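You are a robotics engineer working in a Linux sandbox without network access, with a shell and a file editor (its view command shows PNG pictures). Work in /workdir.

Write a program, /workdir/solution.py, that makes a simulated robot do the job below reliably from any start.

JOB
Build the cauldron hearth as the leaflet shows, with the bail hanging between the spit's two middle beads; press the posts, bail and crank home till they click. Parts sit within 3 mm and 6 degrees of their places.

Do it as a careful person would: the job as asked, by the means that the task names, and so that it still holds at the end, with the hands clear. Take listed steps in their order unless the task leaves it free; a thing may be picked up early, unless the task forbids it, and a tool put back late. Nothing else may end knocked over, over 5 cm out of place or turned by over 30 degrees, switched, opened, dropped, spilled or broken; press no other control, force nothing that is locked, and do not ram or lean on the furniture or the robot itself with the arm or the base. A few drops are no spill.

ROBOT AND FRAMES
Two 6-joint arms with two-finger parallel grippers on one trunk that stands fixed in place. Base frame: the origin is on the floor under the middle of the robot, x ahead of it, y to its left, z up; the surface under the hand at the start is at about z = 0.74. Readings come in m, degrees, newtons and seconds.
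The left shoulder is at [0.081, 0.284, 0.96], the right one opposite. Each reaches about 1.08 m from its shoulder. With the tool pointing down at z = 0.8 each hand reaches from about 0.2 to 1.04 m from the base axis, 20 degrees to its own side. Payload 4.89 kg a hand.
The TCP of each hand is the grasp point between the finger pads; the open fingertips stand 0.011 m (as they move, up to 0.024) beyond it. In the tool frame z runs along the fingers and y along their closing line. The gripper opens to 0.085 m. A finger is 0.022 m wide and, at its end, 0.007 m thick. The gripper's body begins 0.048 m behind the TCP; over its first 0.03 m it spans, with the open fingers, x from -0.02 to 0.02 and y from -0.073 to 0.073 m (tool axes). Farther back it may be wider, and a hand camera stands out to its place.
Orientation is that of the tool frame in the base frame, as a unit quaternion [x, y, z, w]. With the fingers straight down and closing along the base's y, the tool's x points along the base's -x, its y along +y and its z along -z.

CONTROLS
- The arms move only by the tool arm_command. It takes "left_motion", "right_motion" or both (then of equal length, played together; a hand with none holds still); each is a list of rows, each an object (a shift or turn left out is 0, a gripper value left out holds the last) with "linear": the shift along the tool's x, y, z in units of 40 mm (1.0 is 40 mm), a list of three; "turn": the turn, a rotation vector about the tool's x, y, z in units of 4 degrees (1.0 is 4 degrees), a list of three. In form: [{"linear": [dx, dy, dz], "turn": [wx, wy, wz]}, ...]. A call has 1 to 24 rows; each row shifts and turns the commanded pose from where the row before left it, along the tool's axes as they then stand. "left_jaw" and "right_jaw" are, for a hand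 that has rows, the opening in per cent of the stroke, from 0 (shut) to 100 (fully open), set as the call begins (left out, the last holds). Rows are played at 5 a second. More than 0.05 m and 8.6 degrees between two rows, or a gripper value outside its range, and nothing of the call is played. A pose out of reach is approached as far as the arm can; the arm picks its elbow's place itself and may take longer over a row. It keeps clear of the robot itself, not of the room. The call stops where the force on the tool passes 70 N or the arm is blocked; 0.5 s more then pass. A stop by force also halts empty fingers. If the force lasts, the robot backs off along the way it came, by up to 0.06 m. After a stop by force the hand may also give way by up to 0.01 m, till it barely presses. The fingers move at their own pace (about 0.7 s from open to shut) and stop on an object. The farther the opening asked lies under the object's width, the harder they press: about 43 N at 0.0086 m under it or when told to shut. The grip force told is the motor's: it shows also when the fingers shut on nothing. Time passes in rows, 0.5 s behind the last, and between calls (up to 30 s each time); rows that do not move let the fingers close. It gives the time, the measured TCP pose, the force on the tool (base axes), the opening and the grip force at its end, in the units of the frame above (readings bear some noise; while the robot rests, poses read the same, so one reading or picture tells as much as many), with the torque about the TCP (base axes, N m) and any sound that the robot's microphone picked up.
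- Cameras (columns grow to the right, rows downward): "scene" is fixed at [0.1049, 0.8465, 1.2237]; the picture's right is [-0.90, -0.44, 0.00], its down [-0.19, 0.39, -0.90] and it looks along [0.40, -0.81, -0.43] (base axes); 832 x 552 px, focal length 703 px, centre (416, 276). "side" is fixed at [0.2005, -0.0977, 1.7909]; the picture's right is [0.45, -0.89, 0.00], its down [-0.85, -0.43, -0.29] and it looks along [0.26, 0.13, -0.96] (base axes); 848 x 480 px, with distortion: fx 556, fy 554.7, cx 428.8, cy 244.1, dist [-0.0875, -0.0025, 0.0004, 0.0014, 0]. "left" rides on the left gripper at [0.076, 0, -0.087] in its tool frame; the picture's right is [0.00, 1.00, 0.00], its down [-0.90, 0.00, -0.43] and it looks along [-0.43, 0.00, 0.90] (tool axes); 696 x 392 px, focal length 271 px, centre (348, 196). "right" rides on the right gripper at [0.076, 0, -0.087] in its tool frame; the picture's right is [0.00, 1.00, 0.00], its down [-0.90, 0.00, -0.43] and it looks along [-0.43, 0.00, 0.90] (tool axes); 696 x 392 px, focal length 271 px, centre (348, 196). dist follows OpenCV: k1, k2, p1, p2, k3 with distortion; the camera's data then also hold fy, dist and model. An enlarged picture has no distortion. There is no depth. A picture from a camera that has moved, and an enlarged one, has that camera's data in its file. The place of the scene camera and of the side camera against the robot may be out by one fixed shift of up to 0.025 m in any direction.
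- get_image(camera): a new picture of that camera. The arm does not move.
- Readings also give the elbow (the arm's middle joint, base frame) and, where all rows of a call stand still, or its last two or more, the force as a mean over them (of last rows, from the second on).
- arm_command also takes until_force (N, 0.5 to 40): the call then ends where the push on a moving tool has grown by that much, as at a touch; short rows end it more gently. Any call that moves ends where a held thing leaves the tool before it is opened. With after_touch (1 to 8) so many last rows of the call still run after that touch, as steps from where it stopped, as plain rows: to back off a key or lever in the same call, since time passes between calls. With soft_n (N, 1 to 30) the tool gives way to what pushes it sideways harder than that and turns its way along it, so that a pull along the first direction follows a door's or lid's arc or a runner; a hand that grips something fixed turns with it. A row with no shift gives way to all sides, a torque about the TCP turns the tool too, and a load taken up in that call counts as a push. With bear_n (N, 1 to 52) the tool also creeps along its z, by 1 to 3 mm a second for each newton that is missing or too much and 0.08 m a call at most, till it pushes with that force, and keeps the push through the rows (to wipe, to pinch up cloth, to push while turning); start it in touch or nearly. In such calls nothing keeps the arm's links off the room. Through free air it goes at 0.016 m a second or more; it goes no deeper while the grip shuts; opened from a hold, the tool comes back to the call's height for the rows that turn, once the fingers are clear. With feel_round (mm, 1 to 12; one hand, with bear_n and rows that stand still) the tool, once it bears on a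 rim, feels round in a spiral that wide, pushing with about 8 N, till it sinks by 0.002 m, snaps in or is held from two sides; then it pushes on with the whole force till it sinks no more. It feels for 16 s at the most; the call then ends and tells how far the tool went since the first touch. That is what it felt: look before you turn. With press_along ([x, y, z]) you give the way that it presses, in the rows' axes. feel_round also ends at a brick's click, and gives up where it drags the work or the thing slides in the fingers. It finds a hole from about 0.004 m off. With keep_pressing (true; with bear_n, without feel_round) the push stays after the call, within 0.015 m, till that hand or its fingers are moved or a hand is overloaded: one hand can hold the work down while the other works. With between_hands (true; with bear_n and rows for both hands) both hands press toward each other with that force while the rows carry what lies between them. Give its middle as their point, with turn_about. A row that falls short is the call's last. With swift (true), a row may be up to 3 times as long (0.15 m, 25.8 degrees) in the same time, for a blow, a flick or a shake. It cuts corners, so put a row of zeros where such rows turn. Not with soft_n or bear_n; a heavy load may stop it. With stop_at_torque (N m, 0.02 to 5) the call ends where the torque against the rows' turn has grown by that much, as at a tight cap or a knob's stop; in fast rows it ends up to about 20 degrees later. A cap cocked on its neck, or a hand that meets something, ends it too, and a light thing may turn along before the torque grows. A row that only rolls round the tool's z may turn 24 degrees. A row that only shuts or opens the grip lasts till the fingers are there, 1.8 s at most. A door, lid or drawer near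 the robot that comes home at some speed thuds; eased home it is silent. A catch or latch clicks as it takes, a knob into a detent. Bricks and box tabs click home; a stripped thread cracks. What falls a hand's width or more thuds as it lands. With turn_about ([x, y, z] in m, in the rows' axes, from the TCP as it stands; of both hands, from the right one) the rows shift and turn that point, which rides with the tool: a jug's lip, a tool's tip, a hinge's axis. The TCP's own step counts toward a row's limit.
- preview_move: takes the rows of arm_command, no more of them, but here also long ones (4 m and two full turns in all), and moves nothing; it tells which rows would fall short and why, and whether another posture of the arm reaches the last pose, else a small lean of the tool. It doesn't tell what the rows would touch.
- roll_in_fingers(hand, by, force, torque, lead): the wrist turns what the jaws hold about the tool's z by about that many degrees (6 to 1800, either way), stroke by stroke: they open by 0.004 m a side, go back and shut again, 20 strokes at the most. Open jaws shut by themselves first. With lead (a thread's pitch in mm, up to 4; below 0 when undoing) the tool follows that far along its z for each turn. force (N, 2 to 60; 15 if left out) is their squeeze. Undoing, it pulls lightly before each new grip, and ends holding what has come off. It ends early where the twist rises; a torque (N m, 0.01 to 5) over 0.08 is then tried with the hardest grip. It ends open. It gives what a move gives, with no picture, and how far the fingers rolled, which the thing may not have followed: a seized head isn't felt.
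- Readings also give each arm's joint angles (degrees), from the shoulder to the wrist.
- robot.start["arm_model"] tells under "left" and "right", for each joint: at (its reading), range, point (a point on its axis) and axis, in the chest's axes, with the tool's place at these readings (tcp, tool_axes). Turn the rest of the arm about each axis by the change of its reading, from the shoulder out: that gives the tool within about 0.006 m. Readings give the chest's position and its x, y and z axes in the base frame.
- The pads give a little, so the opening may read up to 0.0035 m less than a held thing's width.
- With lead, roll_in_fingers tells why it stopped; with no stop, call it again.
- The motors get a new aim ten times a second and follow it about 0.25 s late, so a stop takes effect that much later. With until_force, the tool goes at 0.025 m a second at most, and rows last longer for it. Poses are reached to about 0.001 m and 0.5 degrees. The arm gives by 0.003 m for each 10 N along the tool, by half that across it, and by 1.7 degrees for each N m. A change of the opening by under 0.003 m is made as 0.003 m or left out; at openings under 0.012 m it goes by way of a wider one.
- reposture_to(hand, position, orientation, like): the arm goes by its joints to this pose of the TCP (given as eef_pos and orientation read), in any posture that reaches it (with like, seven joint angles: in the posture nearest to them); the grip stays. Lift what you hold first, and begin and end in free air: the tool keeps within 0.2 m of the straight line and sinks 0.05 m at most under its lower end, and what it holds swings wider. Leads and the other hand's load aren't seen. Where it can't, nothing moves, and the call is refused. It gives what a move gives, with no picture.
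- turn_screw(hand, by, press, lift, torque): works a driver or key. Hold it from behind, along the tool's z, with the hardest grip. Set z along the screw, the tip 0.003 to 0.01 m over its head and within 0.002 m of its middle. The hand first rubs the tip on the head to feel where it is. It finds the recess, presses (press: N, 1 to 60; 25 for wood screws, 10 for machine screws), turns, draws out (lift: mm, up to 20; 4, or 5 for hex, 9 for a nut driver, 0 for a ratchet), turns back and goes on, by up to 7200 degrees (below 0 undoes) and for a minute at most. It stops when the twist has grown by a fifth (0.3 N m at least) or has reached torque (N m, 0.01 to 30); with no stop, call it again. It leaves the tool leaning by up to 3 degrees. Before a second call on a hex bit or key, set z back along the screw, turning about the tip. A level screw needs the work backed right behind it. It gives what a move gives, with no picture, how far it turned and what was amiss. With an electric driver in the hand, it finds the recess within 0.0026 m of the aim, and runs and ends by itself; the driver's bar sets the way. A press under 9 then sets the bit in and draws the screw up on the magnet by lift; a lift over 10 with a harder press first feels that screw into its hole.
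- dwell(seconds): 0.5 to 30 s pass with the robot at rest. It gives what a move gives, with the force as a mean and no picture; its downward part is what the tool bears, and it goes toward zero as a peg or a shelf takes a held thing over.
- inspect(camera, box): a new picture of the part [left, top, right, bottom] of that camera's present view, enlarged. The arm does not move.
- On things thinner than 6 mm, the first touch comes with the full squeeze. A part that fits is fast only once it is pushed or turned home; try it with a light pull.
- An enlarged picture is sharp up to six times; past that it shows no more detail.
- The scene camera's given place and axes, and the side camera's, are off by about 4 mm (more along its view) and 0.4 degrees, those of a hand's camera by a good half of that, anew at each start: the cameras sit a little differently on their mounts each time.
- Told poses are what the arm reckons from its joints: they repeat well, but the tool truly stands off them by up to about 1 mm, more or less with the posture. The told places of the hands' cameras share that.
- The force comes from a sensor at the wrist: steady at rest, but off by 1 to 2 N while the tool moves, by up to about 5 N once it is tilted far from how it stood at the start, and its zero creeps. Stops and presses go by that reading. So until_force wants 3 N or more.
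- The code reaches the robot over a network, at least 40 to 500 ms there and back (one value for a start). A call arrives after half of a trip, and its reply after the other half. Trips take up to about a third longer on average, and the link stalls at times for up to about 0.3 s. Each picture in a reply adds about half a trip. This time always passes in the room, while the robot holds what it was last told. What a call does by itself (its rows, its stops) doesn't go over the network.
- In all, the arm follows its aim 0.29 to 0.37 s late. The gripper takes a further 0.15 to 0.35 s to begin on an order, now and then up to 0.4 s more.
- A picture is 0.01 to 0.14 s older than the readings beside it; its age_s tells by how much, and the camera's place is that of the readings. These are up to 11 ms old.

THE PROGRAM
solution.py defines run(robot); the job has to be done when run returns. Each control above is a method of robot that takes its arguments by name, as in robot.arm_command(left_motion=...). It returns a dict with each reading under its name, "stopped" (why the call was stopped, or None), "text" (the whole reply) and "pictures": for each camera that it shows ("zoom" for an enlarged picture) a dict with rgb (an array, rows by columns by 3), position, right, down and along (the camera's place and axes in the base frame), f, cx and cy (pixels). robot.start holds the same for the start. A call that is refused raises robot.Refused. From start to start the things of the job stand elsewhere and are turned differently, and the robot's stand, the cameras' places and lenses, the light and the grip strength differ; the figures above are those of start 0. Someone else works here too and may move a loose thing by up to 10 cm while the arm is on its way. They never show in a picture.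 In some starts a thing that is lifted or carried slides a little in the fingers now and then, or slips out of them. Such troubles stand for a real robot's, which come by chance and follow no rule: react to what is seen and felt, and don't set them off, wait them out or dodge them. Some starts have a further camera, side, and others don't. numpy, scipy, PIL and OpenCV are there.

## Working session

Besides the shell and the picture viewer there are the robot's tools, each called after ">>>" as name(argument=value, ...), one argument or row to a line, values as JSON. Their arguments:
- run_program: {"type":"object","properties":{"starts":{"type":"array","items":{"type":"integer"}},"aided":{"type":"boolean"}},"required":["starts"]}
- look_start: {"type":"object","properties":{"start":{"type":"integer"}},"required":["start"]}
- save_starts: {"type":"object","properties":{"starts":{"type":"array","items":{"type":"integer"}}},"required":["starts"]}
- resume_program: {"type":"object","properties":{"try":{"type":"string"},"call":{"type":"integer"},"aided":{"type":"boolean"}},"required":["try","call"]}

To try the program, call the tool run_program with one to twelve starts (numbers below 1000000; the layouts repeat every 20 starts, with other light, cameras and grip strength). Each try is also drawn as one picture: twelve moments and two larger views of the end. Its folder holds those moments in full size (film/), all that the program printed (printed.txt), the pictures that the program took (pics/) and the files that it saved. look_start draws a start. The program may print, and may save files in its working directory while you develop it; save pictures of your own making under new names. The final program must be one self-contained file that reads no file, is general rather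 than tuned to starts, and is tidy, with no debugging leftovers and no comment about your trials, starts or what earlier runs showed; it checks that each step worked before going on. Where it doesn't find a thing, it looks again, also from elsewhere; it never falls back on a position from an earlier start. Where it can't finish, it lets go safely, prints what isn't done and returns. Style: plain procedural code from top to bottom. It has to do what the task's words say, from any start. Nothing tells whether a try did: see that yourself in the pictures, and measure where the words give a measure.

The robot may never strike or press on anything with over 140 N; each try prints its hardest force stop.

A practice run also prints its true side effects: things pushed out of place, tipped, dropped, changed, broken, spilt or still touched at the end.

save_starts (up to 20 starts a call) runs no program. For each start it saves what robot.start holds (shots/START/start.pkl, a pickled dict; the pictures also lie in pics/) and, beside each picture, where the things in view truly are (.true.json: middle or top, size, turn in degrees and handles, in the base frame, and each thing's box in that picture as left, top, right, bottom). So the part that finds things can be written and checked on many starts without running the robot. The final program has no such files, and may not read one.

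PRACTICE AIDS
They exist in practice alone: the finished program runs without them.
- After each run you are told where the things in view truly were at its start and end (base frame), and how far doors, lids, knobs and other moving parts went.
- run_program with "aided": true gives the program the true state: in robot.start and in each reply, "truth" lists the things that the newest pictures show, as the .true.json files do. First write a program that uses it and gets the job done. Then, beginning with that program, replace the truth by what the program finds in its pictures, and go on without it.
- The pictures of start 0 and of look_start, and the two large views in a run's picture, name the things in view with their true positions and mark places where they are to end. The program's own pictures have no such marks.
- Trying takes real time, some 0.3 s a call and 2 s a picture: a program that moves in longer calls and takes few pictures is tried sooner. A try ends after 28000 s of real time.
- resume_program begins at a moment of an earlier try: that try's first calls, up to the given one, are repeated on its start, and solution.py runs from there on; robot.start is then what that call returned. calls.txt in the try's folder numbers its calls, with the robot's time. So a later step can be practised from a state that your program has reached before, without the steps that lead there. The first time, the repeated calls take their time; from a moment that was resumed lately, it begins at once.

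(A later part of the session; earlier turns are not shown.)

```bash
cd /workdir/dev; cat src/50_arm.py src/60_plan.py
```

```text
# ---------------------------------------------------------------- the arms and the cameras

DOWN = frame([0, 0, 0], -Z, -X)
MOUNT = frame([0.0758, 0, -0.0874], [-0.43, 0, 0.9028], Y)
STROKE = 0.085
JOINTS = [0, 1, 3, 4, 5, 6]
STATE = {}
HANDS = {}
CAMERAS = {}


class Trouble(Exception):
    """A step went wrong; the text says how."""


class Moved(Trouble):
    """What a part was to go on has been moved."""


def connect(robot):
    STATE['robot'] = robot
    chest = np.array(robot.start['chest position'])
    for name, side in (('left', 1), ('right', -1)):
        model = robot.start['arm_model'][name]
        axes = np.array(model['tool_axes'])
        HANDS[name] = dict(name=name, side=side, zero=np.array(model['at'])[JOINTS], load=None, barred=[],
                           limits=np.array(model['range'])[JOINTS], pivots=np.array(model['point'])[JOINTS] + chest,
                           axes=unit(np.array(model['axis'])[JOINTS]),
                           zero_pose=frame(model['tcp'] + chest, axes[2], axes[0]))
    for name in ('left', 'right', 'scene'):
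        CAMERAS[name] = dict(correction=np.eye(4))
        CAMERAS[name]['first'] = as_view(robot.start['pictures'][name], CAMERAS[name])
    take_readings(robot.start)
    for hand in HANDS.values():
        hand.update(aim=hand['pose'], readings=0)


def other(hand):
    return HANDS['left' if hand['name'] == 'right' else 'right']


def take_readings(reply):
    for name, hand in HANDS.items():
        hand['pose'] = shift(reply[name + '_eef_pos'])
        hand['pose'][:3, :3] = Rotation.from_quat(reply[name + '_orientation']).as_matrix()
        hand['joints'] = np.array(reply[name + '_joint angles'])[JOINTS]
        hand['force'] = np.array(reply.get(name + '_mean force') or reply[name + '_wrist_force'])
        hand['width'] = reply[name + '_gripper_width']
    STATE['clicked'] = STATE.get('clicked') or any(word in str(reply.get('heard')) for word in ('snap', 'click'))


def forward(hand, joints):
    """The tool's pose at these joint angles, with a point on each joint's axis and those axes."""
    T, pivots, axes = np.eye(4), [], []
    turns = Rotation.from_rotvec(hand['axes'] * np.radians(joints - hand['zero'])[:, None]).as_matrix()
    for R, pivot, axis in zip(turns, hand['pivots'], hand['axes']):
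        pivots.append(apply(T, pivot))
        axes.append(T[:3, :3] @ axis)
        link = shift(pivot - R @ pivot)
        link[:3, :3] = R
        T = T @ link
    return T @ hand['zero_pose'], np.array(pivots), np.array(axes)


def room_by_stand(hand, T, wrist):
    """How much room is left between the robot's own stand and the hand at T, with its wrist."""
    shoulder, back = hand['pivots'][0], apply(T, [0, 0, -0.08])
    over = np.linalg.norm(np.maximum((np.array([back, wrist]) - shoulder - [0.04, 0, -0.16]) * [1, 0, 1], 0), axis=1)
    return min(*(over - [0.11, 0.065]), length((back - shoulder)[:2]) - 0.16)


def joints_for(hand, T, near=(0, 15, 110, 125, 90, 0), spare=6):
    """The joint angles that reach T with the elbow up, or None unless they have so many degrees to spare."""
    if spare and any(length(twist_between(T, P) * [1, 1, 1, 0.1, 0.1, 0.1]) < 0.03 for P in hand['barred']):
        return None
    joints = np.array(near, float)
    weights = np.array([1, 1, 1, 0.25, 0.25, 0.25])
    for _ in range(30):
        now, pivots, axes = forward(hand, joints)
        error = twist_between(now, T)
        if length(error * weights) < 0.5 * MM:
            break
        spin = axes[5] @ error[3:]
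        if abs(spin) > 0.3:
            joints[5] += np.degrees(spin)
            continue
        J = (np.c_[np.cross(axes, now[:3, 3] - pivots), axes] * weights).T
        step = np.degrees(np.linalg.solve(J.T @ J + 1e-5 * np.eye(6), J.T @ (error * weights)))
        joints += step * min(1, 20 / abs(step).max())
    else:
        return None
    joints[5] = (joints[5] + 180) % 360 - 180
    low = np.maximum(hand['limits'][:, 0], [-125, -65, 14, -66, 12, -180]) + spare
    high = np.minimum(hand['limits'][:, 1], [62, 95, 180, 265, 168, 180]) - spare
    fits = (joints > low).all() and (joints < high).all() and room_by_stand(hand, T, pivots[4]) > 3 * MM * spare
    return joints if fits else None


def between(A, B, step=0.04, degrees=8.0):
    """Evenly spaced poses from A (left out) to B."""
    twist = twist_between(A, B)
    count = int(np.ceil(max(length(twist[:3]) / step, np.degrees(length(twist[3:])) / degrees, 0.5)))
    return [nudged(A, twist * (k + 1) / count) for k in range(count)]


def rows_to(hand, poses):
    steps = [twist_between(np.eye(4), inv(A) @ B) for A, B in zip([hand['aim']] + poses, poses)]
    return [dict(linear=(s[:3] / 0.04).tolist(), turn=(np.degrees(s[3:]) / 4).tolist()) for s in steps]


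def play(hand, poses, opening=None, **options):
    """Sends the tool on through the poses, till a call is stopped. Gives why it was, or None."""
    if opening is not None:
        options[hand['name'] + '_jaw'] = float(np.clip(100 * opening / STROKE, 0, 100))
    rows = rows_to(hand, poses)
    for k in range(0, len(rows), 24):
        try:
            reply = STATE['robot'].arm_command(**{hand['name'] + '_motion': rows[k:k + 24]}, **options)
        except STATE['robot'].Refused as refusal:
            hand.update(aim=hand['pose'], readings=0)
            raise Trouble(f'a move was refused: {refusal}')
        take_readings(reply)
        if reply['stopped'] or 'bear_n' in options:
            hand.update(aim=hand['pose'], readings=0)
            return reply['stopped']
    if length(twist_between(hand['aim'], poses[-1])) > 0.05:
        hand['readings'] = 0
    hand['aim'] = poses[-1]
    return None


def move_both(hand, T, U):
    """A short step of this hand to T and of the other one to U."""
    second = other(hand)
    stopped = play(hand, [T] * 3, **{second['name'] + '_motion': rows_to(second, [U] * 3)})
    second.update(aim=second['pose'] if stopped else U, readings=0)
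    if stopped:
        raise Trouble(f'the hands were stopped: {stopped}')


def line(hand, T, step=0.015):
    return between(hand['aim'], T, step)


def set_jaw(hand, opening):
    play(hand, [hand['aim']], opening)


def sweep(hand, poses, opening=None):
    """A move through free air. The joints move in small steps, so the aim is taken as the mean of the readings."""
    stopped = play(hand, poses + poses[-1:] * 2, opening)
    if stopped:
        raise Trouble(f'the {hand["name"]} hand was stopped: {stopped}')
    hand['readings'] += 1
    error = twist_between(hand['aim'], hand['pose'])
    hand['aim'] = nudged(hand['aim'], error / (hand['readings'] if length(error[:3]) < MM else 1))


def settle(hand, T):
    """Brings the tool to T, which is near, and corrects what the arm falls short by."""
    for _ in range(3):
        error = twist_between(hand['aim'], T)
        if length(error[:3]) < 0.15 * MM and length(error[3:]) < 0.003:
            return
        sweep(hand, line(hand, T))
    check_place(hand, T)


def check_place(hand, T):
    if length(twist_between(hand['pose'], T)[:3]) > 3 * MM:
        hand['barred'].append(T)
        raise Trouble(f'the {hand["name"]} hand does not get to its place')


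def touch(hand, T, newtons=5, step=1.5 * MM):
    """Moves straight to T, gently. True if it met something on the way."""
    return bool(play(hand, line(hand, T, step), until_force=newtons))


def bear(hand, newtons, poses=None):
    """Pushes downward with this force, on the spot or while the tool goes through the poses."""
    play(hand, poses or [hand['aim']] * int(3 + newtons / 3), bear_n=newtons, press_along=(-hand['aim'][2, :3]).tolist())


def fingertip(width):
    """How far the fingertips stand beyond the TCP at this opening."""
    return np.sqrt(0.0571 ** 2 - (width / 2 - 0.0055) ** 2) - 0.0326


def fingers(width):
    """The shape of the two fingers in the tool's frame."""
    tip, inner = fingertip(width) / MM, width / 2 / MM
    corner = [(6.5 + 4.5 * np.cos(a), tip - 4.5 + 4.5 * np.sin(a)) for a in np.radians(np.arange(0, 91, 22.5))]
    pad = plate(mirrored([(11, tip - 37.2)] + corner), inner, inner + 6.6)
    back = block((-9.3, 9.3), (tip - 46, tip - 6.7), (inner + 6.6, inner + 13))
    return shape([placed(piece, turn(Z, a) @ ON_EDGE) for piece in (pad, back) for a in (0, 180)])


def lens(name):
    """What a camera takes in as it stands now, without taking a picture."""
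    camera = CAMERAS[name]
    told = HANDS[name]['pose'] @ MOUNT if name in HANDS else camera['first']['told']
    return dict(camera['first'], pose=told @ camera['correction'])


def enlarged(name, box):
    view = as_view(STATE['robot'].inspect(camera=name, box=[int(round(v)) for v in box])['pictures']['zoom'], CAMERAS[name])
    view['screens'] = [(fingers(hand['width']), hand['pose']) for hand in HANDS.values()]
    return view


def look(name, points, margin=8 * MM):
    """A picture from this camera, enlarged round the points."""
    camera = lens(name)
    size = np.array(camera['rgb'].shape[1::-1])
    pixels, depth = project(camera, np.reshape(points, (-1, 3)))
    low, high = np.clip(pixels.min(0), 0, size), np.clip(pixels.max(0), 0, size)
    half = size * np.clip(((high - low) / 2 + margin * camera['f'] / depth.mean()) / size, 1 / 12, 0.5).max()
    middle = np.clip((low + high) / 2, half, size - half)
    return enlarged(name, [*(middle - half), *(middle + half)])


# ---------------------------------------------------------------- planning moves and grips

HIGH = 1.12


def hand_boxes(width, spread):
    """Boxes (low and high corner, tool frame) round the half of the hand at y > 0, as it opens from width by spread."""
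    tip, inner, outer = fingertip(width) / MM, width / 2 / MM, (width + spread) / 2 / MM
    return MM * np.array([[(-11, inner, tip - 38), (11, outer + 6.6, tip)],
                          [(-9.3, inner, tip - 46), (9.3, outer + 13.5, tip - 6.7)],
                          [(-20, inner, tip - 62), (20, outer + 36, tip - 33)],
                          [(-25, inner, -92), (25, 80, tip - 47)],
                          [(-25, 0, -100), (25, 50, -48)],
                          [(-46, 0, -200), (46, 46, -76)],
                          [(-62, 0, -130), (108, 24, -75)],
                          [(-70, 0, -310), (70, 70, -175)]])


def obstacles(without=()):
    """Points on all that stands above the ground, apart from these things."""
    points = np.concatenate([cloud_of(ROOM['leaflet'], ROOM['base'], *beside(THINGS, *without))] + ROOM['holders'])
    return cKDTree(points[points[:, 2] > ground(points) + 1.5 * MM])


def clearance(T, boxes, around, load=None):
    """How far the hand at T, with its load (points in the tool's frame), is from the obstacles and from the ground."""
    local = apply(inv(T), around.data)
    local[:, 1] = abs(local[:, 1])
    local = local[((local > boxes.min((0, 1)) - 0.03) & (local < boxes.max((0, 1)) + 0.03)).all(1)][:, None]
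    gap = np.linalg.norm(np.maximum(np.maximum(boxes[:, 0] - local, local - boxes[:, 1]), 0), axis=2).min(initial=0.03)
    shares = np.indices((3, 3, 2)).reshape(3, -1).T[:, None] / [2, 2, 1]
    points = (boxes[:, 0] + shares * (boxes[:, 1] - boxes[:, 0])).reshape(-1, 3)
    points = apply(T, np.r_[points, points * [1, -1, 1]])
    if load is not None:
        gap = min(gap, around.query(apply(T, load), distance_upper_bound=0.03)[0].min())
        points = np.r_[points, apply(T, load)]
    return gap, (points[:, 2] - ground(points)).min()


def carried(hand):
    """What the hand holds, with all that hangs on it."""
    return family(hand['load']) if hand['load'] else []


def raised(T, z):
    return shift(0, 0, z - T[2, 3]) @ T


def route(hand, T, opening, step=0.045):
    """Poses from where the tool is to T, by the lowest way that is free. None if there is none."""
    start, end, here = hand['joints'], joints_for(hand, T, spare=2), hand['pose']
    if end is None:
        return None
    misfit = twist_between(forward(hand, start)[0], here)
    shares = np.linspace(0, 1, int(max(abs(end - start).max() / 6, length((T - here)[:3, 3]) / 0.025)) + 2)
    arc = [nudged(forward(hand, start + (end - start) * s)[0], misfit * (1 - s)) for s in shares[:-1]] + [T]
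    aside = unit(np.cross((T - here)[:3, 3], Z))
    boxes = hand_boxes(min(hand['width'], opening), abs(hand['width'] - opening))
    around, load = obstacles(carried(hand)), None
    if hand['load']:
        move_thing(hand['load'], here @ hand['grip'])
        load = apply(inv(here), cloud_of(*carried(hand))[::3])
    least = min([MM] + [0.5 * min(clearance(P, boxes, around, load)) for P in (here, T)])

    def free(P):
        need = min([0.013] + [least + 0.3 * length((P - corner)[:2, 3]) for corner in (here, T)])
        return min(clearance(P, boxes, around, load)) >= need

    for level in np.arange(min(here[2, 3], T[2, 3]), HIGH + 0.08, 0.02):
        for bulge in (0, 0.06, -0.06, 0.12, -0.12) if hand['load'] and length((T - here)[:2, 3]) > 0.05 else (0,):
            corners = [shift(aside * bulge * np.sin(np.pi * s)) @ raised(P, max(P[2, 3], level)) for s, P in zip(shares, arc)]
            legs = [(A, B) for A, B in zip([here] + corners, corners + [T]) if length(twist_between(A, B)) > 1e-5]
            if all(free(P) for A, B in legs[::-1] for P in between(A, B, 0.015)) and reachable(hand, corners):
                return [P for A, B in legs for P in between(A, B, step, 180 * step)] or [T]
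    return None


def reachable(hand, poses):
    joints = hand['joints']
    for T in poses:
        joints = joints_for(hand, T, joints, 0)
        if joints is None:
            return False
    return True


def travel(hand, T, opening=None):
    """Moves to T by a free way, if need be after a step aside from under what stands over the hand."""
    step, width = (0.045, 0.03, 0.012)[min(2, len(carried(hand)))], hand['width'] if opening is None else opening
    poses = route(hand, T, width, step)
    spots = [shift(0.08 * bearing(a)) @ hand['pose'] for a in range(0, 360, 45)]
    for spot in [] if poses else sorted(spots, key=lambda spot: -length(spot[:3, 3] - middle_of(ROOM['base']))):
        aside = route(hand, spot, hand['width'], step)
        if aside:
            sweep(hand, aside)
            poses = route(hand, T, width, step)
            break
    if poses is None:
        raise Trouble(f'the {hand["name"]} hand has no free way')
    sweep(hand, poses, opening)
    if length(twist_between(hand['pose'], T)) > 0.005:
        settle(hand, T)


def parking(hand):
    return shift(0.62, 0.56 * hand['side'], HIGH) @ DOWN


def park(hand):
    if length(twist_between(hand['pose'], parking(hand))) > 0.02:
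        travel(hand, parking(hand))


def hold(point, width, depth, spins=(0,), lean=0, swing=168, ways=None, cost=0.0, roll=0):
    """Grips round a point (mm) of a part: the fingers close along its y, rolled about x or spun about z, and reach depth beyond it.

    They lean about the closing line, by up to swing degrees more or less.
    ways: (lean, depth, the pads' offset sideways, cost) for each grip.
    """
    pads = [(depth * share, offset, 4 * (1 - share) ** 2 + abs(offset) / 12) for share in (1, 0.6, 0.25) for offset in (0, 6, -6)]
    pads += [(min(1.5, depth), side * (11 - min(1.5, depth)), 4) for side in (1, -1)]
    ways = ways or [(lean + a, deep, offset, extra + min(abs(a) / 40, 1.3) ** 2)
                    for a in range(-swing, swing + 1, 12) for deep, offset, extra in pads]
    return [dict(tool=at(*point) @ turn(X, roll) @ turn(Z, spin) @ turn(Y, a) @ DOWN @ at(offset, 0, deep - fingertip(width * MM) / MM),
                 width=width * MM, cost=cost + extra) for spin in spins for a, deep, offset, extra in ways]


def across_crank(side, skew):
    """Grips on the hub and the handle of a crank that lies on this side, its arm sloping down by skew degrees."""
    point = np.array([20.8, 0, 12]) - 12.1 * bearing(side * skew)
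    return sum((hold(point, 30.6, 2.2, (side * (90 + skew) + spin,), lean, 48, cost=abs(skew - 10) / 12)
                for spin, lean in ((0, 90), (180, -90))), [])


def fits_round(name, grip):
    """Whether the hand meets the part with nothing but the faces of its pads."""
    local, boxes = apply(inv(grip['tool']), KINDS[name]['cloud'])[:, None], hand_boxes(grip['width'], 8 * MM)
    local[..., 1] = abs(local[..., 1])
    return not ((local > boxes[:, 0] + MM) & (local < boxes[:, 1] - MM)).all(2).any()


GRIPS = {name: [grip for grip in grips if fits_round(name, grip)] for name, grips in {
    'light': hold((0, 0, 10), 35.6, 4),
    'stone': hold((0, 0, 7.5), 21.6, 5) + hold((0, 0, 4.5), 21.4, 3, cost=2),
    'pumpkin': hold((0, 0, 9.5), 27.2, 5.5),
    'broom': hold((0, 0, 62), 4.8, 12) + hold((0, 0, 55), 4.8, 3, cost=1),
    'headstone': hold((0, 0, 26), 6, 12) + hold((0, 0, 22), 28, 3, (90,), cost=2),
    'post': hold((0, 0, 124), 6, 12) + hold((0, 0, 90), 14.6, 2.4, (90,), cost=2),
    'cauldron': hold((0, 0, 85), 2.8, 10),
    'plug': hold((0, 0, 40.5), 14, 3.5, (0, 30), swing=12) + hold((0, 0, 19), 38.8, 8, (0, 15, 30, 45), cost=2),
    'bail': hold((0, 0, 56), 2.8, 10) + hold((0, 0, 22), 66.8, 0.5, (90,), lean=6, cost=2),
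    'spit': hold((0, 0, 93), 3.3, 0, (180,), ways=[(-75, 7, 0, 0), (-90, 7, 0, 1), (-75, 2.5, 0, 2), (-90, 4, 0, 3)]),
    'big gear': hold((0, 0, 3), 10.8, 0, ways=[(34, 0, 11, 0)]) + hold((0, 0, 1.2), 36.6, 4, lean=6, cost=4) + hold((0, 0, 7), 10.8, 3.5, swing=12),
    'little gear': hold((0, 0, 3), 10.4, 0, ways=[(34, 0, 11, 0)]) + hold((0, 0, 1.2), 24.6, 4, cost=4) + hold((0, 0, 7), 10.4, 3.5, swing=12),
    'crank': [grip for side in (1, -1) for skew in (10, 22, -2) for grip in across_crank(side, skew)]
    + hold((8.5, 0, 2), 31, 3, (90, -90), cost=3)
    + [grip for roll in (0, 90, -90) for grip in hold((0, 0, 7), 14, 4, (0, 180), swing=48, cost=3, roll=roll)],
}.items()}


def alike(name, step=15):
    """The turns about its z that leave a thing as it was."""
    symmetry = KINDS[name]['symmetry']
    return [turn(Z, a) for a in np.arange(0, 360, 360 / symmetry if symmetry else step)]


def way_out(T):
    """The direction nearest to up in which the open fingers slide off what they held."""
    return unit(Z - T[2, 1] * T[:3, 1])


def tilt_cost(rise):
    """What speaks against a tool whose z axis has this upward part."""
    tilt = np.degrees(np.arccos(np.clip(-rise, -1, 1)))
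    return (tilt / 35) ** 2 if tilt < 66 else np.inf


def best_of(hand, options, boxes, around, spare=6):
    """The cost and the number of the best of these options, each a pose of the tool and the way to get clear of it.

    spare: the degrees that the joints have to have left; the room that the hand needs grows with it.
    """
    best, least = (np.inf, None), MM * np.array([0.1 * spare, 0.4 * spare - 1.8])
    for k, (T, away) in enumerate(options):
        if tilt_cost(T[2, 2]) >= best[0]:
            continue
        room = clearance(T, boxes, around)
        cost = tilt_cost(T[2, 2]) + 2 * max(0, 1 - room[0] / 0.008)
        joints = joints_for(hand, T, spare=spare) if (room > least).all() and cost < best[0] else None
        if joints is not None:
            cost += 0.3 * (joints[5] / 120) ** 2 + abs(joints[5] - hand['joints'][5]) / 400
            if cost < best[0] and joints_for(hand, shift(away) @ T, joints, spare) is not None and all(
                    (clearance(shift(away * share) @ T, boxes, around) > least).all() for share in (0.25, 0.5, 1)):
                best = (cost, k)
    return best


def loosened(width):
    return max(width + 6 * MM, 14 * MM)


def best_goal(hand, goals, grip, width, around, spare=6):
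    """The cost and the number of the goal at which a thing with this pose in the tool is best let go."""
    options = [(T @ inv(grip), 0.03 * (T[:3, 2] if T[2, 3] > ROOM['table'] + 0.1 else Z)) for T in goals]
    return best_of(hand, options, hand_boxes(width, loosened(width) - width), around, spare)


def plan_grip(thing, goals, hands, leeway=1.2):
    """The best hand and grip, within this leeway in cost, to take a thing and put it at one of the goals. Or None."""
    around, best, plans = obstacles(family(thing)), dict(cost=np.inf), []
    level = turn(Z, 0 if thing['kind']['symmetry'] else heading(thing['pose'][2, :3]))
    poses = [thing['pose'] @ level @ spin for spin in alike(thing['name'])]
    ups = [np.array([T[2, :3] for T in group]) for group in (poses, goals)]
    for grip in GRIPS[thing['name']]:
        least = sum(tilt_cost((up @ grip['tool'][:3, 2]).min()) for up in ups)
        for hand in hands:
            cost = grip['cost'] + max(0, -8 * hand['side'] * (middle_of(thing) - middle_of(ROOM['base']))[1])
            plans.append(dict(grip, cost=cost, least=cost + least, hand=hand))
    for plan in sorted(plans, key=lambda plan: plan['least']):
        if plan['least'] == np.inf or 'hand' in best and plan['least'] + leeway >= best['cost']:
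            break
        hand, width = plan['hand'], plan['width']
        options = [(T @ plan['tool'], 0.045 * way_out(T @ plan['tool'])) for T in poses]
        cost, k = best_of(hand, options, hand_boxes(width, loosened(width + 4 * MM) - width), around)
        cost += plan['cost']
        if cost < best['cost']:
            cost += best_goal(hand, goals, inv(plan['tool']), width, around)[0]
        if cost < best['cost']:
            best = dict(plan, cost=cost, pose=options[k][0], goals=goals)
    return best if 'hand' in best else None
```

```bash
cd /workdir/dev; cat src/70_survey.py src/80_steps.py
```

```text
# ---------------------------------------------------------------- looking round

KIT = {'light': 1, 'pumpkin': 2, 'plug': 1, 'cauldron': 1, 'spit': 1, 'broom': 1, 'post': 2, 'bail': 1, 'big gear': 1,
       'crank': 1, 'headstone': 1, 'little gear': 1, 'stone': 5}


NOWHERE = shift(0, 0, 5)


def lost():
    return [thing for thing in THINGS if thing['pose'][2, 3] > 2 and not thing['on']]


def screen(views, *excepted):
    """Adds to each view's screens the things that show in it."""
    for view in views:
        shown = [t for t in beside(THINGS, *excepted) if in_picture(view, project(view, cloud_of(t)[::9])[0]).any()]
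        view['screens'] = view['screens'] + solids_of(shown + [ROOM['leaflet']])
    return views


def scan(hand, offset):
    """Pictures of the hand's half of the table from high above."""
    views, (rows, columns) = [], CAMERAS[hand['name']]['first']['rgb'].shape[:2]
    height = HIGH + 0.05 * bool(hand['load'])
    for x, y in ((0.68, 0.36), (0.51, 0.36), (0.34, 0.36), (0.34, 0.12), (0.51, 0.12), (0.68, 0.12)):
        sweep(hand, between(hand['pose'], shift(x + offset, (y + offset) * hand['side'], height) @ DOWN))
        views.append(enlarged(hand['name'], [0.19 * columns, 0, 0.81 * columns, 0.62 * rows]))
    sweep(hand, between(hand['pose'], parking(hand)))
    return views


def correct(views):
    """Takes over what a fit found for the camera of these views."""
    views[0]['camera']['correction'] = inv(views[0]['told']) @ views[0]['pose']


def finger_view(hand):
    """A picture of the open fingers, which tell where the hand's camera truly sits."""
    view = look(hand['name'], apply(hand['pose'], [[0, 0.05, 0], [0, -0.05, 0], [0, 0, -0.02]]))
    view['screens'] = []
    item = body(fingers(hand['width']), hand['pose'], 0.05, 0.02, only_in=view)
    fit([view], [item], 6 * MM, [([view], 3, 0.05)])
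    correct([view])
    return view, item


def square_on(name, T, views):
    """Fits something that lies level near T. Gives whether it is there."""
    item = body(KINDS[name]['form'], T, [10, 10, 2], [0.05, 0.05, 3])
    fit(views, [item], 12 * MM)
    ROOM.setdefault(name, dict(name=name, kind=KINDS[name], pose=T, on=None))
    if item['score'] > 0.4 or name != 'base':
        move_thing(ROOM[name], item['pose'])
    return item['score'] > 0.4


def find_base(views):
    points = patch(views, 'slate', ROOM['table'] + 22 * MM)
    return len(points) > 1000 and square_on('base', squared_up(points), views)


def furnish(views):
    """Finds the mat, the leaflet and the base, roughly."""
    mat, paper = patch(views, 'mat', ROOM['table'] + 6 * MM), patch(views, 'white', ROOM['table'] + 10 * MM)
    if min(len(mat), len(paper)) < 1000:
        return False
    T = squared_up(mat)
    T = T @ shift(apply(inv(T), mat)[:, 0].min() + KINDS['mat']['form']['points'][:, 0].max(), 0, 0)
    paper = apply(inv(T), paper)
    square_on('leaflet', T @ shift(np.percentile(paper[:, 0], 0.5), (paper[:, 1].min() + paper[:, 1].max()) / 2, 0), views)
    square_on('mat', T, views)
    return find_base(views)


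def calibrate(hand, views, finger):
    """Corrects the hand's camera from its pictures of the fingers and of the base, two of them taken sideways."""
    base = ROOM['base']
    for spin in (75, -75):
        T = raised(base['pose'], 0.99) @ turn(Z, spin) @ at(-20, 0) @ DOWN
        if route(hand, T, hand['width']):
            travel(hand, T)
            views = views + [look(hand['name'], cloud_of(base))]
    park(hand)
    item = body(KINDS['base']['form'], base['pose'], 4, [0.05, 0.05, 2])
    views = views + [finger[0]]
    fit(views, [item, finger[1]], 3 * MM, [(views, 2, 0.3)])
    correct(views)
    return item['pose']


def calibrate_scene():
    """Corrects the scene camera from its picture of the base and of what stands round it."""
    base = ROOM['base']
    near = [thing for thing in THINGS if length(middle_of(thing) - middle_of(base)) < 0.2]
    view = look('scene', cloud_of(base, *near), 0.03)
    trials = []
    for i, j in np.ndindex(5, 5):
        trial, item = dict(view, pose=view['pose'] @ at(12 * i - 24, 12 * j - 24)), body(KINDS['base']['form'], base['pose'], 0.02, 0.01)
        fit([trial], [item], 10 * MM, [([trial], 12, 0.2)])
        trials.append((item['score'], trial))
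    view = max(trials, key=lambda trial: trial[0])[1]
    items = [body(KINDS['base']['form'], base['pose'], 0.02, 0.01)] + [body(form, T, 0.7, 0.5) for form, T in solids_of(near)]
    fit([view], items, 4 * MM, [([view], 10, 0.4)])
    correct([view])
    return items[0]['score']


def find_lost(views, toppled):
    """Looks in these pictures for the things whose place is not known."""
    for view in views:
        view['screens'] = view['screens'] + solids_of([ROOM['leaflet']])
    for entry in {id(thing['kind']): thing['kind'] for thing in lost()}.values():
        wanted = [thing for thing in lost() if thing['kind'] is entry]
        for thing, T in zip(wanted, find(entry, len(wanted), views, THINGS, toppled)):
            log('found', thing['name'], T[:3, 3], round(angle(T[:3, 2], Z))) if toppled else None
            move_thing(thing, T)
            if 'holder' in entry:
                ROOM['holders'].append(apply(T, entry['holder']))


def survey():
    """Calibrates the cameras and finds the base and all parts of the kit."""
    ROOM.update(table=0.74, holders=[])
    THINGS[:] = [dict(name=name, kind=KINDS[name], pose=NOWHERE, on=None) for name in KIT for _ in range(KIT[name])]
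    hands, views, calibrated = list(HANDS.values()), [[], []], False
    finger = [finger_view(hand) for hand in hands]
    for hand in hands:
        sweep(hand, between(hand['pose'], raised(hand['pose'], HIGH)) + between(raised(hand['pose'], HIGH), parking(hand)))
    for offset in (0, 0.04, -0.03, 0.08):
        for hand, own in zip(hands, views):
            own += scan(hand, offset)
            CAMERAS[hand['name']]['cast'] = colour_cast(own)
        if not calibrated and furnish(sum(views, [])):
            poses = [calibrate(*details) for details in zip(hands, views, finger)]
            ROOM['base']['pose'], calibrated = nudged(poses[0], twist_between(*poses) / 2), True
            level = ROOM['base']['pose'][2, 3] - 16 * MM
            ROOM['mat']['pose'], ROOM['table'] = raised(ROOM['mat']['pose'], level), level - 6 * MM
        if calibrated:
            find_lost(sum(views, []), offset != 0)
            if not lost():
                return calibrate_scene()
    raise Trouble('not to be seen: ' + ', '.join(thing['name'] for thing in lost()))


def look_round():
    """Checks that the base and the loose things are where they were, and finds those that are not."""
    base, views = ROOM['base'], []
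    for offset in (0.02, 0.06, -0.02):
        fresh = scan(HANDS['left'], offset) + scan(HANDS['right'], offset)
        views += fresh
        level = base['pose'][2, 3]
        if offset == 0.02:
            if not square_on('base', base['pose'], fresh) and not find_base(fresh):
                raise Trouble('the base is not to be seen')
            move_thing(base, raised(base['pose'], level))
            for thing in beside(THINGS, *lost(), *carried(HANDS['left']), *carried(HANDS['right'])):
                if not thing['on'] and not refit(thing, fresh):
                    thing['kind'] = thing['kind'].get('bare', thing['kind'])
                    move_thing(thing, NOWHERE)
        find_lost(views, True)
        if not lost():
            return
    raise Trouble('not to be seen: ' + ', '.join(thing['name'] for thing in lost()))


# ---------------------------------------------------------------- taking a thing and putting it down

LUMPS = ('stone', 'pumpkin')
GEARS = ('big gear', 'little gear')
# Tilts in degrees from which these fall back upright.
TIPPING = {'light': (24, 44), 'stone': (20, 38), 'pumpkin': (18, 34), 'plug': (18, 34),
           'big gear': (30, 56, 73), 'little gear': (30, 52, 63)}


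def two_views(hand, thing):
    """Close pictures of a thing from where the hand is and from a little aside."""
    boxes, around = hand_boxes(hand['width'], 0), obstacles()
    views = [look(hand['name'], cloud_of(thing), 0.012)]
    for up, aside in ((15, 45), (15, -45), (50, 45), (50, -45), (60, 0)):
        T = at(0, 0, up) @ hand['pose'] @ at(0, aside)
        if joints_for(hand, T) is not None and all(min(clearance(P, boxes, around)) > 0.01 for P in line(hand, T)):
            sweep(hand, line(hand, T, 0.03))
            return views + [look(hand['name'], cloud_of(thing), 0.012)]
    return views


def free_places(thing, up, rise=6 * MM):
    """Poses of a thing with this direction up, a little over the spots where the mat has most room."""
    grid = apply(ROOM['mat']['pose'], plan_grid((-0.21, -0.31), (0.04, 0.32), 0.02).reshape(-1, 3))
    taken = np.r_[obstacles(family(thing)).data, cloud_of(ROOM['base'])]
    room = np.minimum(cKDTree(taken[:, :2]).query(grid[:, :2])[0] - thing['kind']['radius'], 0.07)
    merit = room - 0.06 * np.linalg.norm((grid - middle_of(thing))[:, :2], axis=1)
    rest, places = resting(thing['kind'].get('bare', thing['kind']), up), []
    for _ in range(3):
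        spot = grid[merit.argmax()]
        outward = heading((spot - middle_of(ROOM['base'])) * Y) - heading(rest[:3, 2])
        ways = range(-30, 31, 15) if 80 < angle(up, Z) < 160 else range(0, 360, 30)
        places += [shift(spot + rise * Z) @ turn(Z, outward + a) @ rest for a in ways]
        merit[np.linalg.norm(grid - spot, axis=1) < 0.1] -= 0.1
    return places


def ready(thing):
    """Whether a thing can be taken as it lies. Those whose tilt doesn't show in the fingers have to stand level."""
    return thing['name'] not in LUMPS + GEARS or angle(thing['pose'][:3, 2], Z) < 4


def plan_for(thing, goals, hands):
    """A grip that reaches one of the goals or, failing that, one that puts the thing down in a handier way."""
    plan, pose, entry = ready(thing) and plan_grip(thing, goals, hands), thing['pose'], thing['kind'].get('bare', thing['kind'])
    free = [hand for hand in HANDS.values() if not hand['load']]
    ups = [entry['rests'][0], *(turn(Y, a)[:3, :3] @ Z for a in TIPPING.get(thing['name'], ())), *entry['rests'][1:]]

    def handy(place):
        move_thing(thing, laid(entry, place))
        direct = ready(thing) and plan_grip(thing, goals, hands, np.inf)
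        move_thing(thing, pose)
        return direct

    for up in () if plan else ups:
        places = free_places(thing, up)
        if not plan and plan_grip(thing, places, free, np.inf):
            places = [place for place in places if handy(place)]
            plan = places and plan_grip(thing, places, free)
    for up in sorted(ups, key=lambda up: abs(angle(up, Z) - angle(pose[2, :3], Z)) < 20):
        plan = plan or plan_grip(thing, free_places(thing, up), free)
    if not plan:
        raise Trouble(f'there is no grip for the {thing["name"]}')
    return plan


def approach(thing, plan):
    """Brings the open hand to where it can go straight in to this grip."""
    T = plan['pose']
    tips = apply(T, [0, 0, fingertip(plan['width'])])
    height = max(0.045, cloud_of(*family(thing))[:, 2].max() - tips[2] + 0.025)
    park(other(plan['hand']))
    travel(plan['hand'], shift(way_out(T) * height) @ T, loosened(plan['width'] + 4 * MM))


def reach_in(hand, T, width):
    """Goes straight in to a grip, and feels for the floor if the fingertips have to be close to it. False if blocked."""
    near = shift(8 * MM * way_out(T)) @ T
    if touch(hand, near, 8, 5 * MM):
        return False
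    sweep(hand, [near])
    if touch(hand, T, 8, 3 * MM):
        return False
    check_place(hand, T)
    if clearance(T, hand_boxes(width, 0)[:1], obstacles())[1] < 1.2 * MM:
        touch(hand, at(0, 0, -5) @ T, 3, MM)
        log('floor', tw(T, hand['pose']), hand['force'])
        sweep(hand, [at(0, 0, 0.4) @ hand['aim'] @ shift(0, 0, fingertip(hand['width']) - fingertip(width))])
    return True


def grip(thing, plan):
    """Goes in to a grip, shuts the fingers and lifts. False if the fingers do not come round the thing."""
    hand, T, above = plan['hand'], plan['pose'], plan['hand']['aim']
    log('grip', thing['name'], hand['name'], 'cost', round(plan['cost'], 2), 'tilt', round(angle(T[:3, 2], -Z)), T[:3, 3], 'in part', plan['tool'][:3, 2], plan['width'])
    if reach_in(hand, T, plan['width']):
        set_jaw(hand, 0)
        log('closed', hand['width'], hand['force'], twist_between(T, hand['pose'])[:3] / MM)
        if abs(hand['width'] - plan['width']) < min(2 * MM, 0.4 * plan['width']):
            offset = shift((inv(hand['pose']) @ T)[:3, 3] * [1, 0, 1])
            hand.update(load=thing, grip=offset @ inv(plan['tool']), gripping=hand['width'],
                        origin=(thing['kind'], T @ inv(plan['tool'])))
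            thing.update(kind=thing['kind'].get('bare', thing['kind']), on=None)
            carry(hand, line(hand, at(0, 0, 35) @ hand['aim'], 0.008))
            return True
        set_jaw(hand, loosened(plan['width'] + 4 * MM))
    log('MISSED', thing['name'])
    sweep(hand, line(hand, above))
    return False


def take(thing, goals, hands):
    """Grips a thing so that it can be put at one of the goals, and lifts it. Gives the hand that holds it."""
    misses = 0
    for _ in range(7):
        for hand in hands:
            if hand['load'] is thing:
                return hand
        plan = plan_for(thing, goals, hands)
        hand, direct = plan['hand'], plan['goals'] is goals
        approach(thing, plan)
        if not thing['on'] and not refit(thing, screen(two_views(hand, thing), thing)):
            raise Trouble(f'the {thing["name"]} is not where it was')
        plan = (ready(thing) or not direct) and plan_grip(thing, plan['goals'], [hand])
        if plan:
            approach(thing, plan)
            if not grip(thing, plan):
                misses += 1
            elif not direct:
                put_down(hand, plan['goals'])
        if misses > 1:
            break
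    raise Trouble(f'the {thing["name"]} cannot be gripped')


def carry(hand, poses):
    sweep(hand, poses)
    check_load(hand)


def check_load(hand):
    move_thing(hand['load'], hand['pose'] @ hand['grip'])
    if hand['width'] < 0.5 * hand['gripping']:
        raise Trouble(f'the {hand["load"]["name"]} has slipped out')


def choose(hand, poses):
    """The number of the pose at which the load is best let go."""
    k = best_goal(hand, poses, hand['grip'], hand['width'], obstacles(carried(hand)), 3)[1]
    if k is None:
        raise Trouble(f'the {hand["load"]["name"]} is not held in a way that lets it be put in its place')
    return k


def let_go(hand, host, pose, away):
    move_thing(hand['load'], pose)
    hand['load']['on'], hand['load'] = host, None
    set_jaw(hand, loosened(hand['gripping']))
    sweep(hand, line(hand, shift(away) @ hand['aim']))


def put_down(hand, places):
    place = places[choose(hand, places)]
    T = place @ inv(hand['grip'])
    log('put down', hand['load']['name'], place[:3, 3], 'tilt', round(angle(place[:3, 2], Z)), 'tool', round(angle(T[:3, 2], -Z)))
    travel(hand, at(0, 0, 18) @ T)
    room = clearance(T, hand_boxes(hand['width'], 0), obstacles())[1]
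    touch(hand, shift(-min(room, 0.02) * Z) @ T, 3, 3 * MM)
    log('  let go at', tw(T, hand['pose']), round(room / MM, 1))
    check_load(hand)
    let_go(hand, None, laid(hand['load']['kind'], place), 0.04 * way_out(T))


def set_aside(hand):
    """Puts the load down on the mat, in a way that it can lie or else just as it is held."""
    thing = hand['load']
    drop = cloud_of(thing)[:, 2].min() - cloud_of(*carried(hand))[:, 2].min()
    for up, rise in [(up, 0.004) for up in thing['kind']['rests']] + [(thing['pose'][2, :3], 0.015)]:
        places = free_places(thing, up, drop + rise)
        if best_goal(hand, places, hand['grip'], hand['width'], obstacles(carried(hand)))[1] is not None:
            break
    put_down(hand, places)


# ---------------------------------------------------------------- bringing a thing to its place

def compare(hand, thing, slack, hosts, points, tag, changes=()):
    """Fits a thing and its hosts to pictures of the points from the hand and from the scene camera.

    changes: shifts and turns of the thing to try unless it fits very well.
    Gives the thing's pose, or None if it is not there, and the first host's.
    """
    views = screen([look(hand['name'], points), look('scene', points)], thing, *hosts)
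    form, host = joined(hosts), hosts[0]
    trials = []

    def best_with(guesses, reach, handicap=0.02):
        for part_pose, host_pose in guesses:
            part = body(thing['kind']['form'], part_pose, *slack)
            seat, pair = body(form, host_pose, [2, 2, 0.8], [0.4, 0.4, 3]), [views[0], dict(views[1])]
            fit(pair, [part, seat], reach * MM, [(pair[1:], 1.5, 0.02)])
            trials.append((part['score'] + seat['score'] - handicap, part, seat, pair))
        return max(trials, key=lambda trial: trial[0])[1:]

    part, seat, pair = best_with([(thing['pose'], host['pose'])], 4, 0)
    if min(part['score'], seat['score']) < 0.6:
        part, seat, pair = best_with([(thing['pose'], host['pose'])], 10)
    if min(part['scores'], default=0) < 0.8:
        part, seat, pair = best_with([(thing['pose'] @ change, seat['pose']) for change in changes], 4, 0.04)
    if host['kind']['symmetry']:
        part, seat, pair = best_with([(part['pose'], host['pose'] @ twin) for twin in host['kind']['twins']], 4)
    if thing['kind']['symmetry']:
        part, seat, pair = best_with([(part['pose'] @ twin, seat['pose']) for twin in thing['kind']['twins']], 3)
    snap(tag + thing['name'], pair, [part, seat])
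    log(tag, thing['name'], np.round(part['scores'], 2), np.round(seat['scores'], 2), 'part', tw(thing['pose'], part['pose']), 'host', tw(host['pose'], seat['pose']), [t[1] is part for t in trials].index(True), len(trials))
    if max(seat['scores'], default=0) < 0.5:
        raise Moved(f'the {host["name"]} is not where it was')
    move_thing(host, nudged(host['pose'], twist_between(host['pose'], seat['pose']) * [1, 1, 0, 0, 0, 1]))
    return part['pose'] if max(part['scores'], default=0) > 0.48 else None, seat['pose']


def measure(hand, hosts, points):
    """Finds how the load sits in the fingers and where its hosts are, as this hand reckons. Gives the first one's pose."""
    check_load(hand)
    thing = hand['load']
    pads = hand['pose'] @ shift(0, 0, fingertip(hand['width']) - 6 * MM)
    lump, gear = thing['name'] in LUMPS, thing['name'] in GEARS
    slack = ([0.05, 0.05, 4], 0.05) if lump else ([2, 2, 0.05], 0.1, thing['pose']) if gear else ([2, 0.4, 2], [2, 6, 3], pads)
    ups = [thing['pose'][2, :3], hand['origin'][1][2, :3]]
    slides = [shift(-up * mm * MM) for up in ups[:1 + (angle(*ups) > 30)] for mm in (4, 9, 15)]
    part, seat = compare(hand, thing, slack, hosts, np.r_[cloud_of(thing), points], 'measure_', slides)
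    if part is None:
        raise Trouble(f'the {thing["name"]} is not to be made out in the fingers')
    if not lump or part[2, 3] < thing['pose'][2, 3] - 2.5 * MM:
        hand['grip'] = inv(hand['pose']) @ part
    return seat


def round_about(T):
    return apply(T, MM * np.array(ring(30, 0)))


def line_up(hand, hosts, goal, lead):
    """Brings the load to its goal (a pose in the first host's frame) shifted by lead. Gives the tool's pose for the goal."""
    back = shift(0.016 * unit(lead))
    travel(hand, back @ shift(lead) @ hosts[0]['pose'] @ goal @ inv(hand['grip']))
    for k in range(5):
        T = measure(hand, hosts, round_about(hosts[0]['pose'] @ goal)) @ goal @ inv(hand['grip'])
        error = length(twist_between(hand['aim'], shift(lead) @ T)[:3])
        if error > 3 * MM and touch(hand, shift(lead) @ T, 6, 4 * MM):
            log('touched early', tw(T, hand['pose']))
            carry(hand, line(hand, back @ hand['aim']))
            continue
        settle(hand, shift(lead) @ T)
        if k > 0 and error < 1.2 * MM or k > 2:
            return T
    raise Trouble(f'the {hand["load"]["name"]} cannot be lined up with its seat')


def misplacement(hand, thing, hosts, changes=()):
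    """By how much a thing is off the pose that it should have on its hosts (a twist), or None if it is not near that."""
    goal = inv(hosts[0]['pose']) @ thing['pose']
    part, seat = compare(hand, thing, (3, 5), hosts, np.r_[cloud_of(thing), round_about(thing['pose'])], 'sits_', changes)
    log('SITS', thing['name'], None if part is None else tw(seat @ goal, part))
    return None if part is None else twist_between(seat @ goal, part)


def short_of(hand, T, out):
    return (hand['pose'] - T)[:3, 3] @ out


def press_down(hand, thing, newtons):
    """Presses on the top of a thing with the shut fingers."""
    top = apply(thing['pose'], [0, 0, thing['kind']['cloud'][:, 2].max()]) + fingertip(0) * Z
    poses = [frame(top, -Z, side * thing['pose'][:3, 0]) for side in (1, -1)]
    k = best_of(hand, [(T, 0.045 * Z) for T in poses], hand_boxes(0, 0), obstacles(family(thing)))[1]
    if k is not None:
        travel(hand, at(0, 0, 45) @ poses[k], 0)
        touch(hand, at(0, 0, -8) @ poses[k])
        bear(hand, newtons)
        log('pressed', newtons, tw(poses[k], hand['pose']), hand['force'])
        sweep(hand, line(hand, at(0, 0, 45) @ poses[k]))


def work_in(hand, T, depth, degrees):
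    """Leans the load off the rim of its seat, slides its low corner against the seat's wall and rights it there."""
    foot = T @ hand['grip'] @ shift(0, 0, hand['load']['kind']['cloud'][:, 2].min() + depth)
    way = (foot @ turn(Z, degrees))[:3, 0]

    def leaning(offset, lean, rise=0.0):
        tilt = shift(foot[:3, 3]) @ turn(np.cross(Z, way), lean) @ shift(-foot[:3, 3])
        return shift(way * offset * MM + rise * MM * Z) @ tilt @ shift(depth * Z) @ T

    sweep(hand, line(hand, at(0, 0, 2) @ hand['aim']) + [leaning(-1.3, 4, 2.5)])
    touch(hand, leaning(-1.3, 4, -3), 4, MM)
    log('  leaned', tw(T, hand['pose']))
    path = [leaning(x, 4) for x in np.linspace(-1.3, 2.2, 10)] + [leaning(x, a) for x, a in np.linspace((2.2, 4), (0, 0), 9)]
    bear(hand, 5, [shift((hand['aim'] - path[0])[2, 3] * Z) @ P for P in path])


def insert(hand, host, goal, depth, click):
    """Lowers the load into its seat, which is so deep, and pushes till it clicks or is down. False if it doesn't go in."""
    for degrees in (0, 180, 45, 225) if hand['load']['name'] in LUMPS else (45, 225, 135, 315):
        T = line_up(hand, [host], goal, (depth + 3 * MM) * Z)
        STATE['clicked'] = False
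        touch(hand, at(0, 0, -3) @ T)
        log('in', tw(T, hand['pose']), hand['force'])
        check_load(hand)
        if short_of(hand, T, Z) > depth - 2.5 * MM and host is ROOM['base']:
            work_in(hand, T, depth, degrees)
            log('worked', tw(T, hand['pose']), hand['force'], DEV['text'])
        if short_of(hand, T, Z) < depth - 2.5 * MM or STATE['clicked']:
            for newtons in (10, 15, 20):
                if not (STATE['clicked'] if click else short_of(hand, T, Z) < MM):
                    bear(hand, newtons)
                    log('bear', newtons, tw(T, hand['pose']), hand['force'], DEV['text'])
            return True
        carry(hand, line(hand, at(0, 0, 8) @ hand['aim']))
    return False


def nearest_loose(name, point):
    """The thing of this name that a hand holds already, or else the loose one that is nearest to the point."""
    held = [hand['load'] for hand in HANDS.values() if hand['load'] and hand['load']['name'] == name]
    loose = [thing for thing in THINGS if thing['name'] == name and not thing['on']]
    return min(held or loose, key=lambda thing: length(middle_of(thing) - point))


def fit_in(name, host, goal, depth, click=False):
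    """Puts a part down into its seat on the host, so many mm deep, and sees that it sits there."""
    thing = nearest_loose(name, (host['pose'] @ goal)[:3, 3])
    goals = [goal @ spin for spin in alike(name)]
    hand = take(thing, [host['pose'] @ goal for goal in goals], list(HANDS.values()))
    goal = goals[choose(hand, [host['pose'] @ goal for goal in goals])]
    if not insert(hand, host, goal, depth * MM, click):
        raise Trouble(f'the {name} does not go in')
    let_go(hand, host, host['pose'] @ goal, 0.045 * Z)
    for force in (30, 50, 50, None):
        error = misplacement(hand, thing, [host])
        if error is not None and length(error[:3]) < 1.8 * MM and (STATE['clicked'] or not click or force is None):
            return
        if force and (error is not None or name == 'plug'):
            press_down(hand, thing, force)
    thing['on'] = None
    raise Trouble(f'the {name} does not sit in its place')
```

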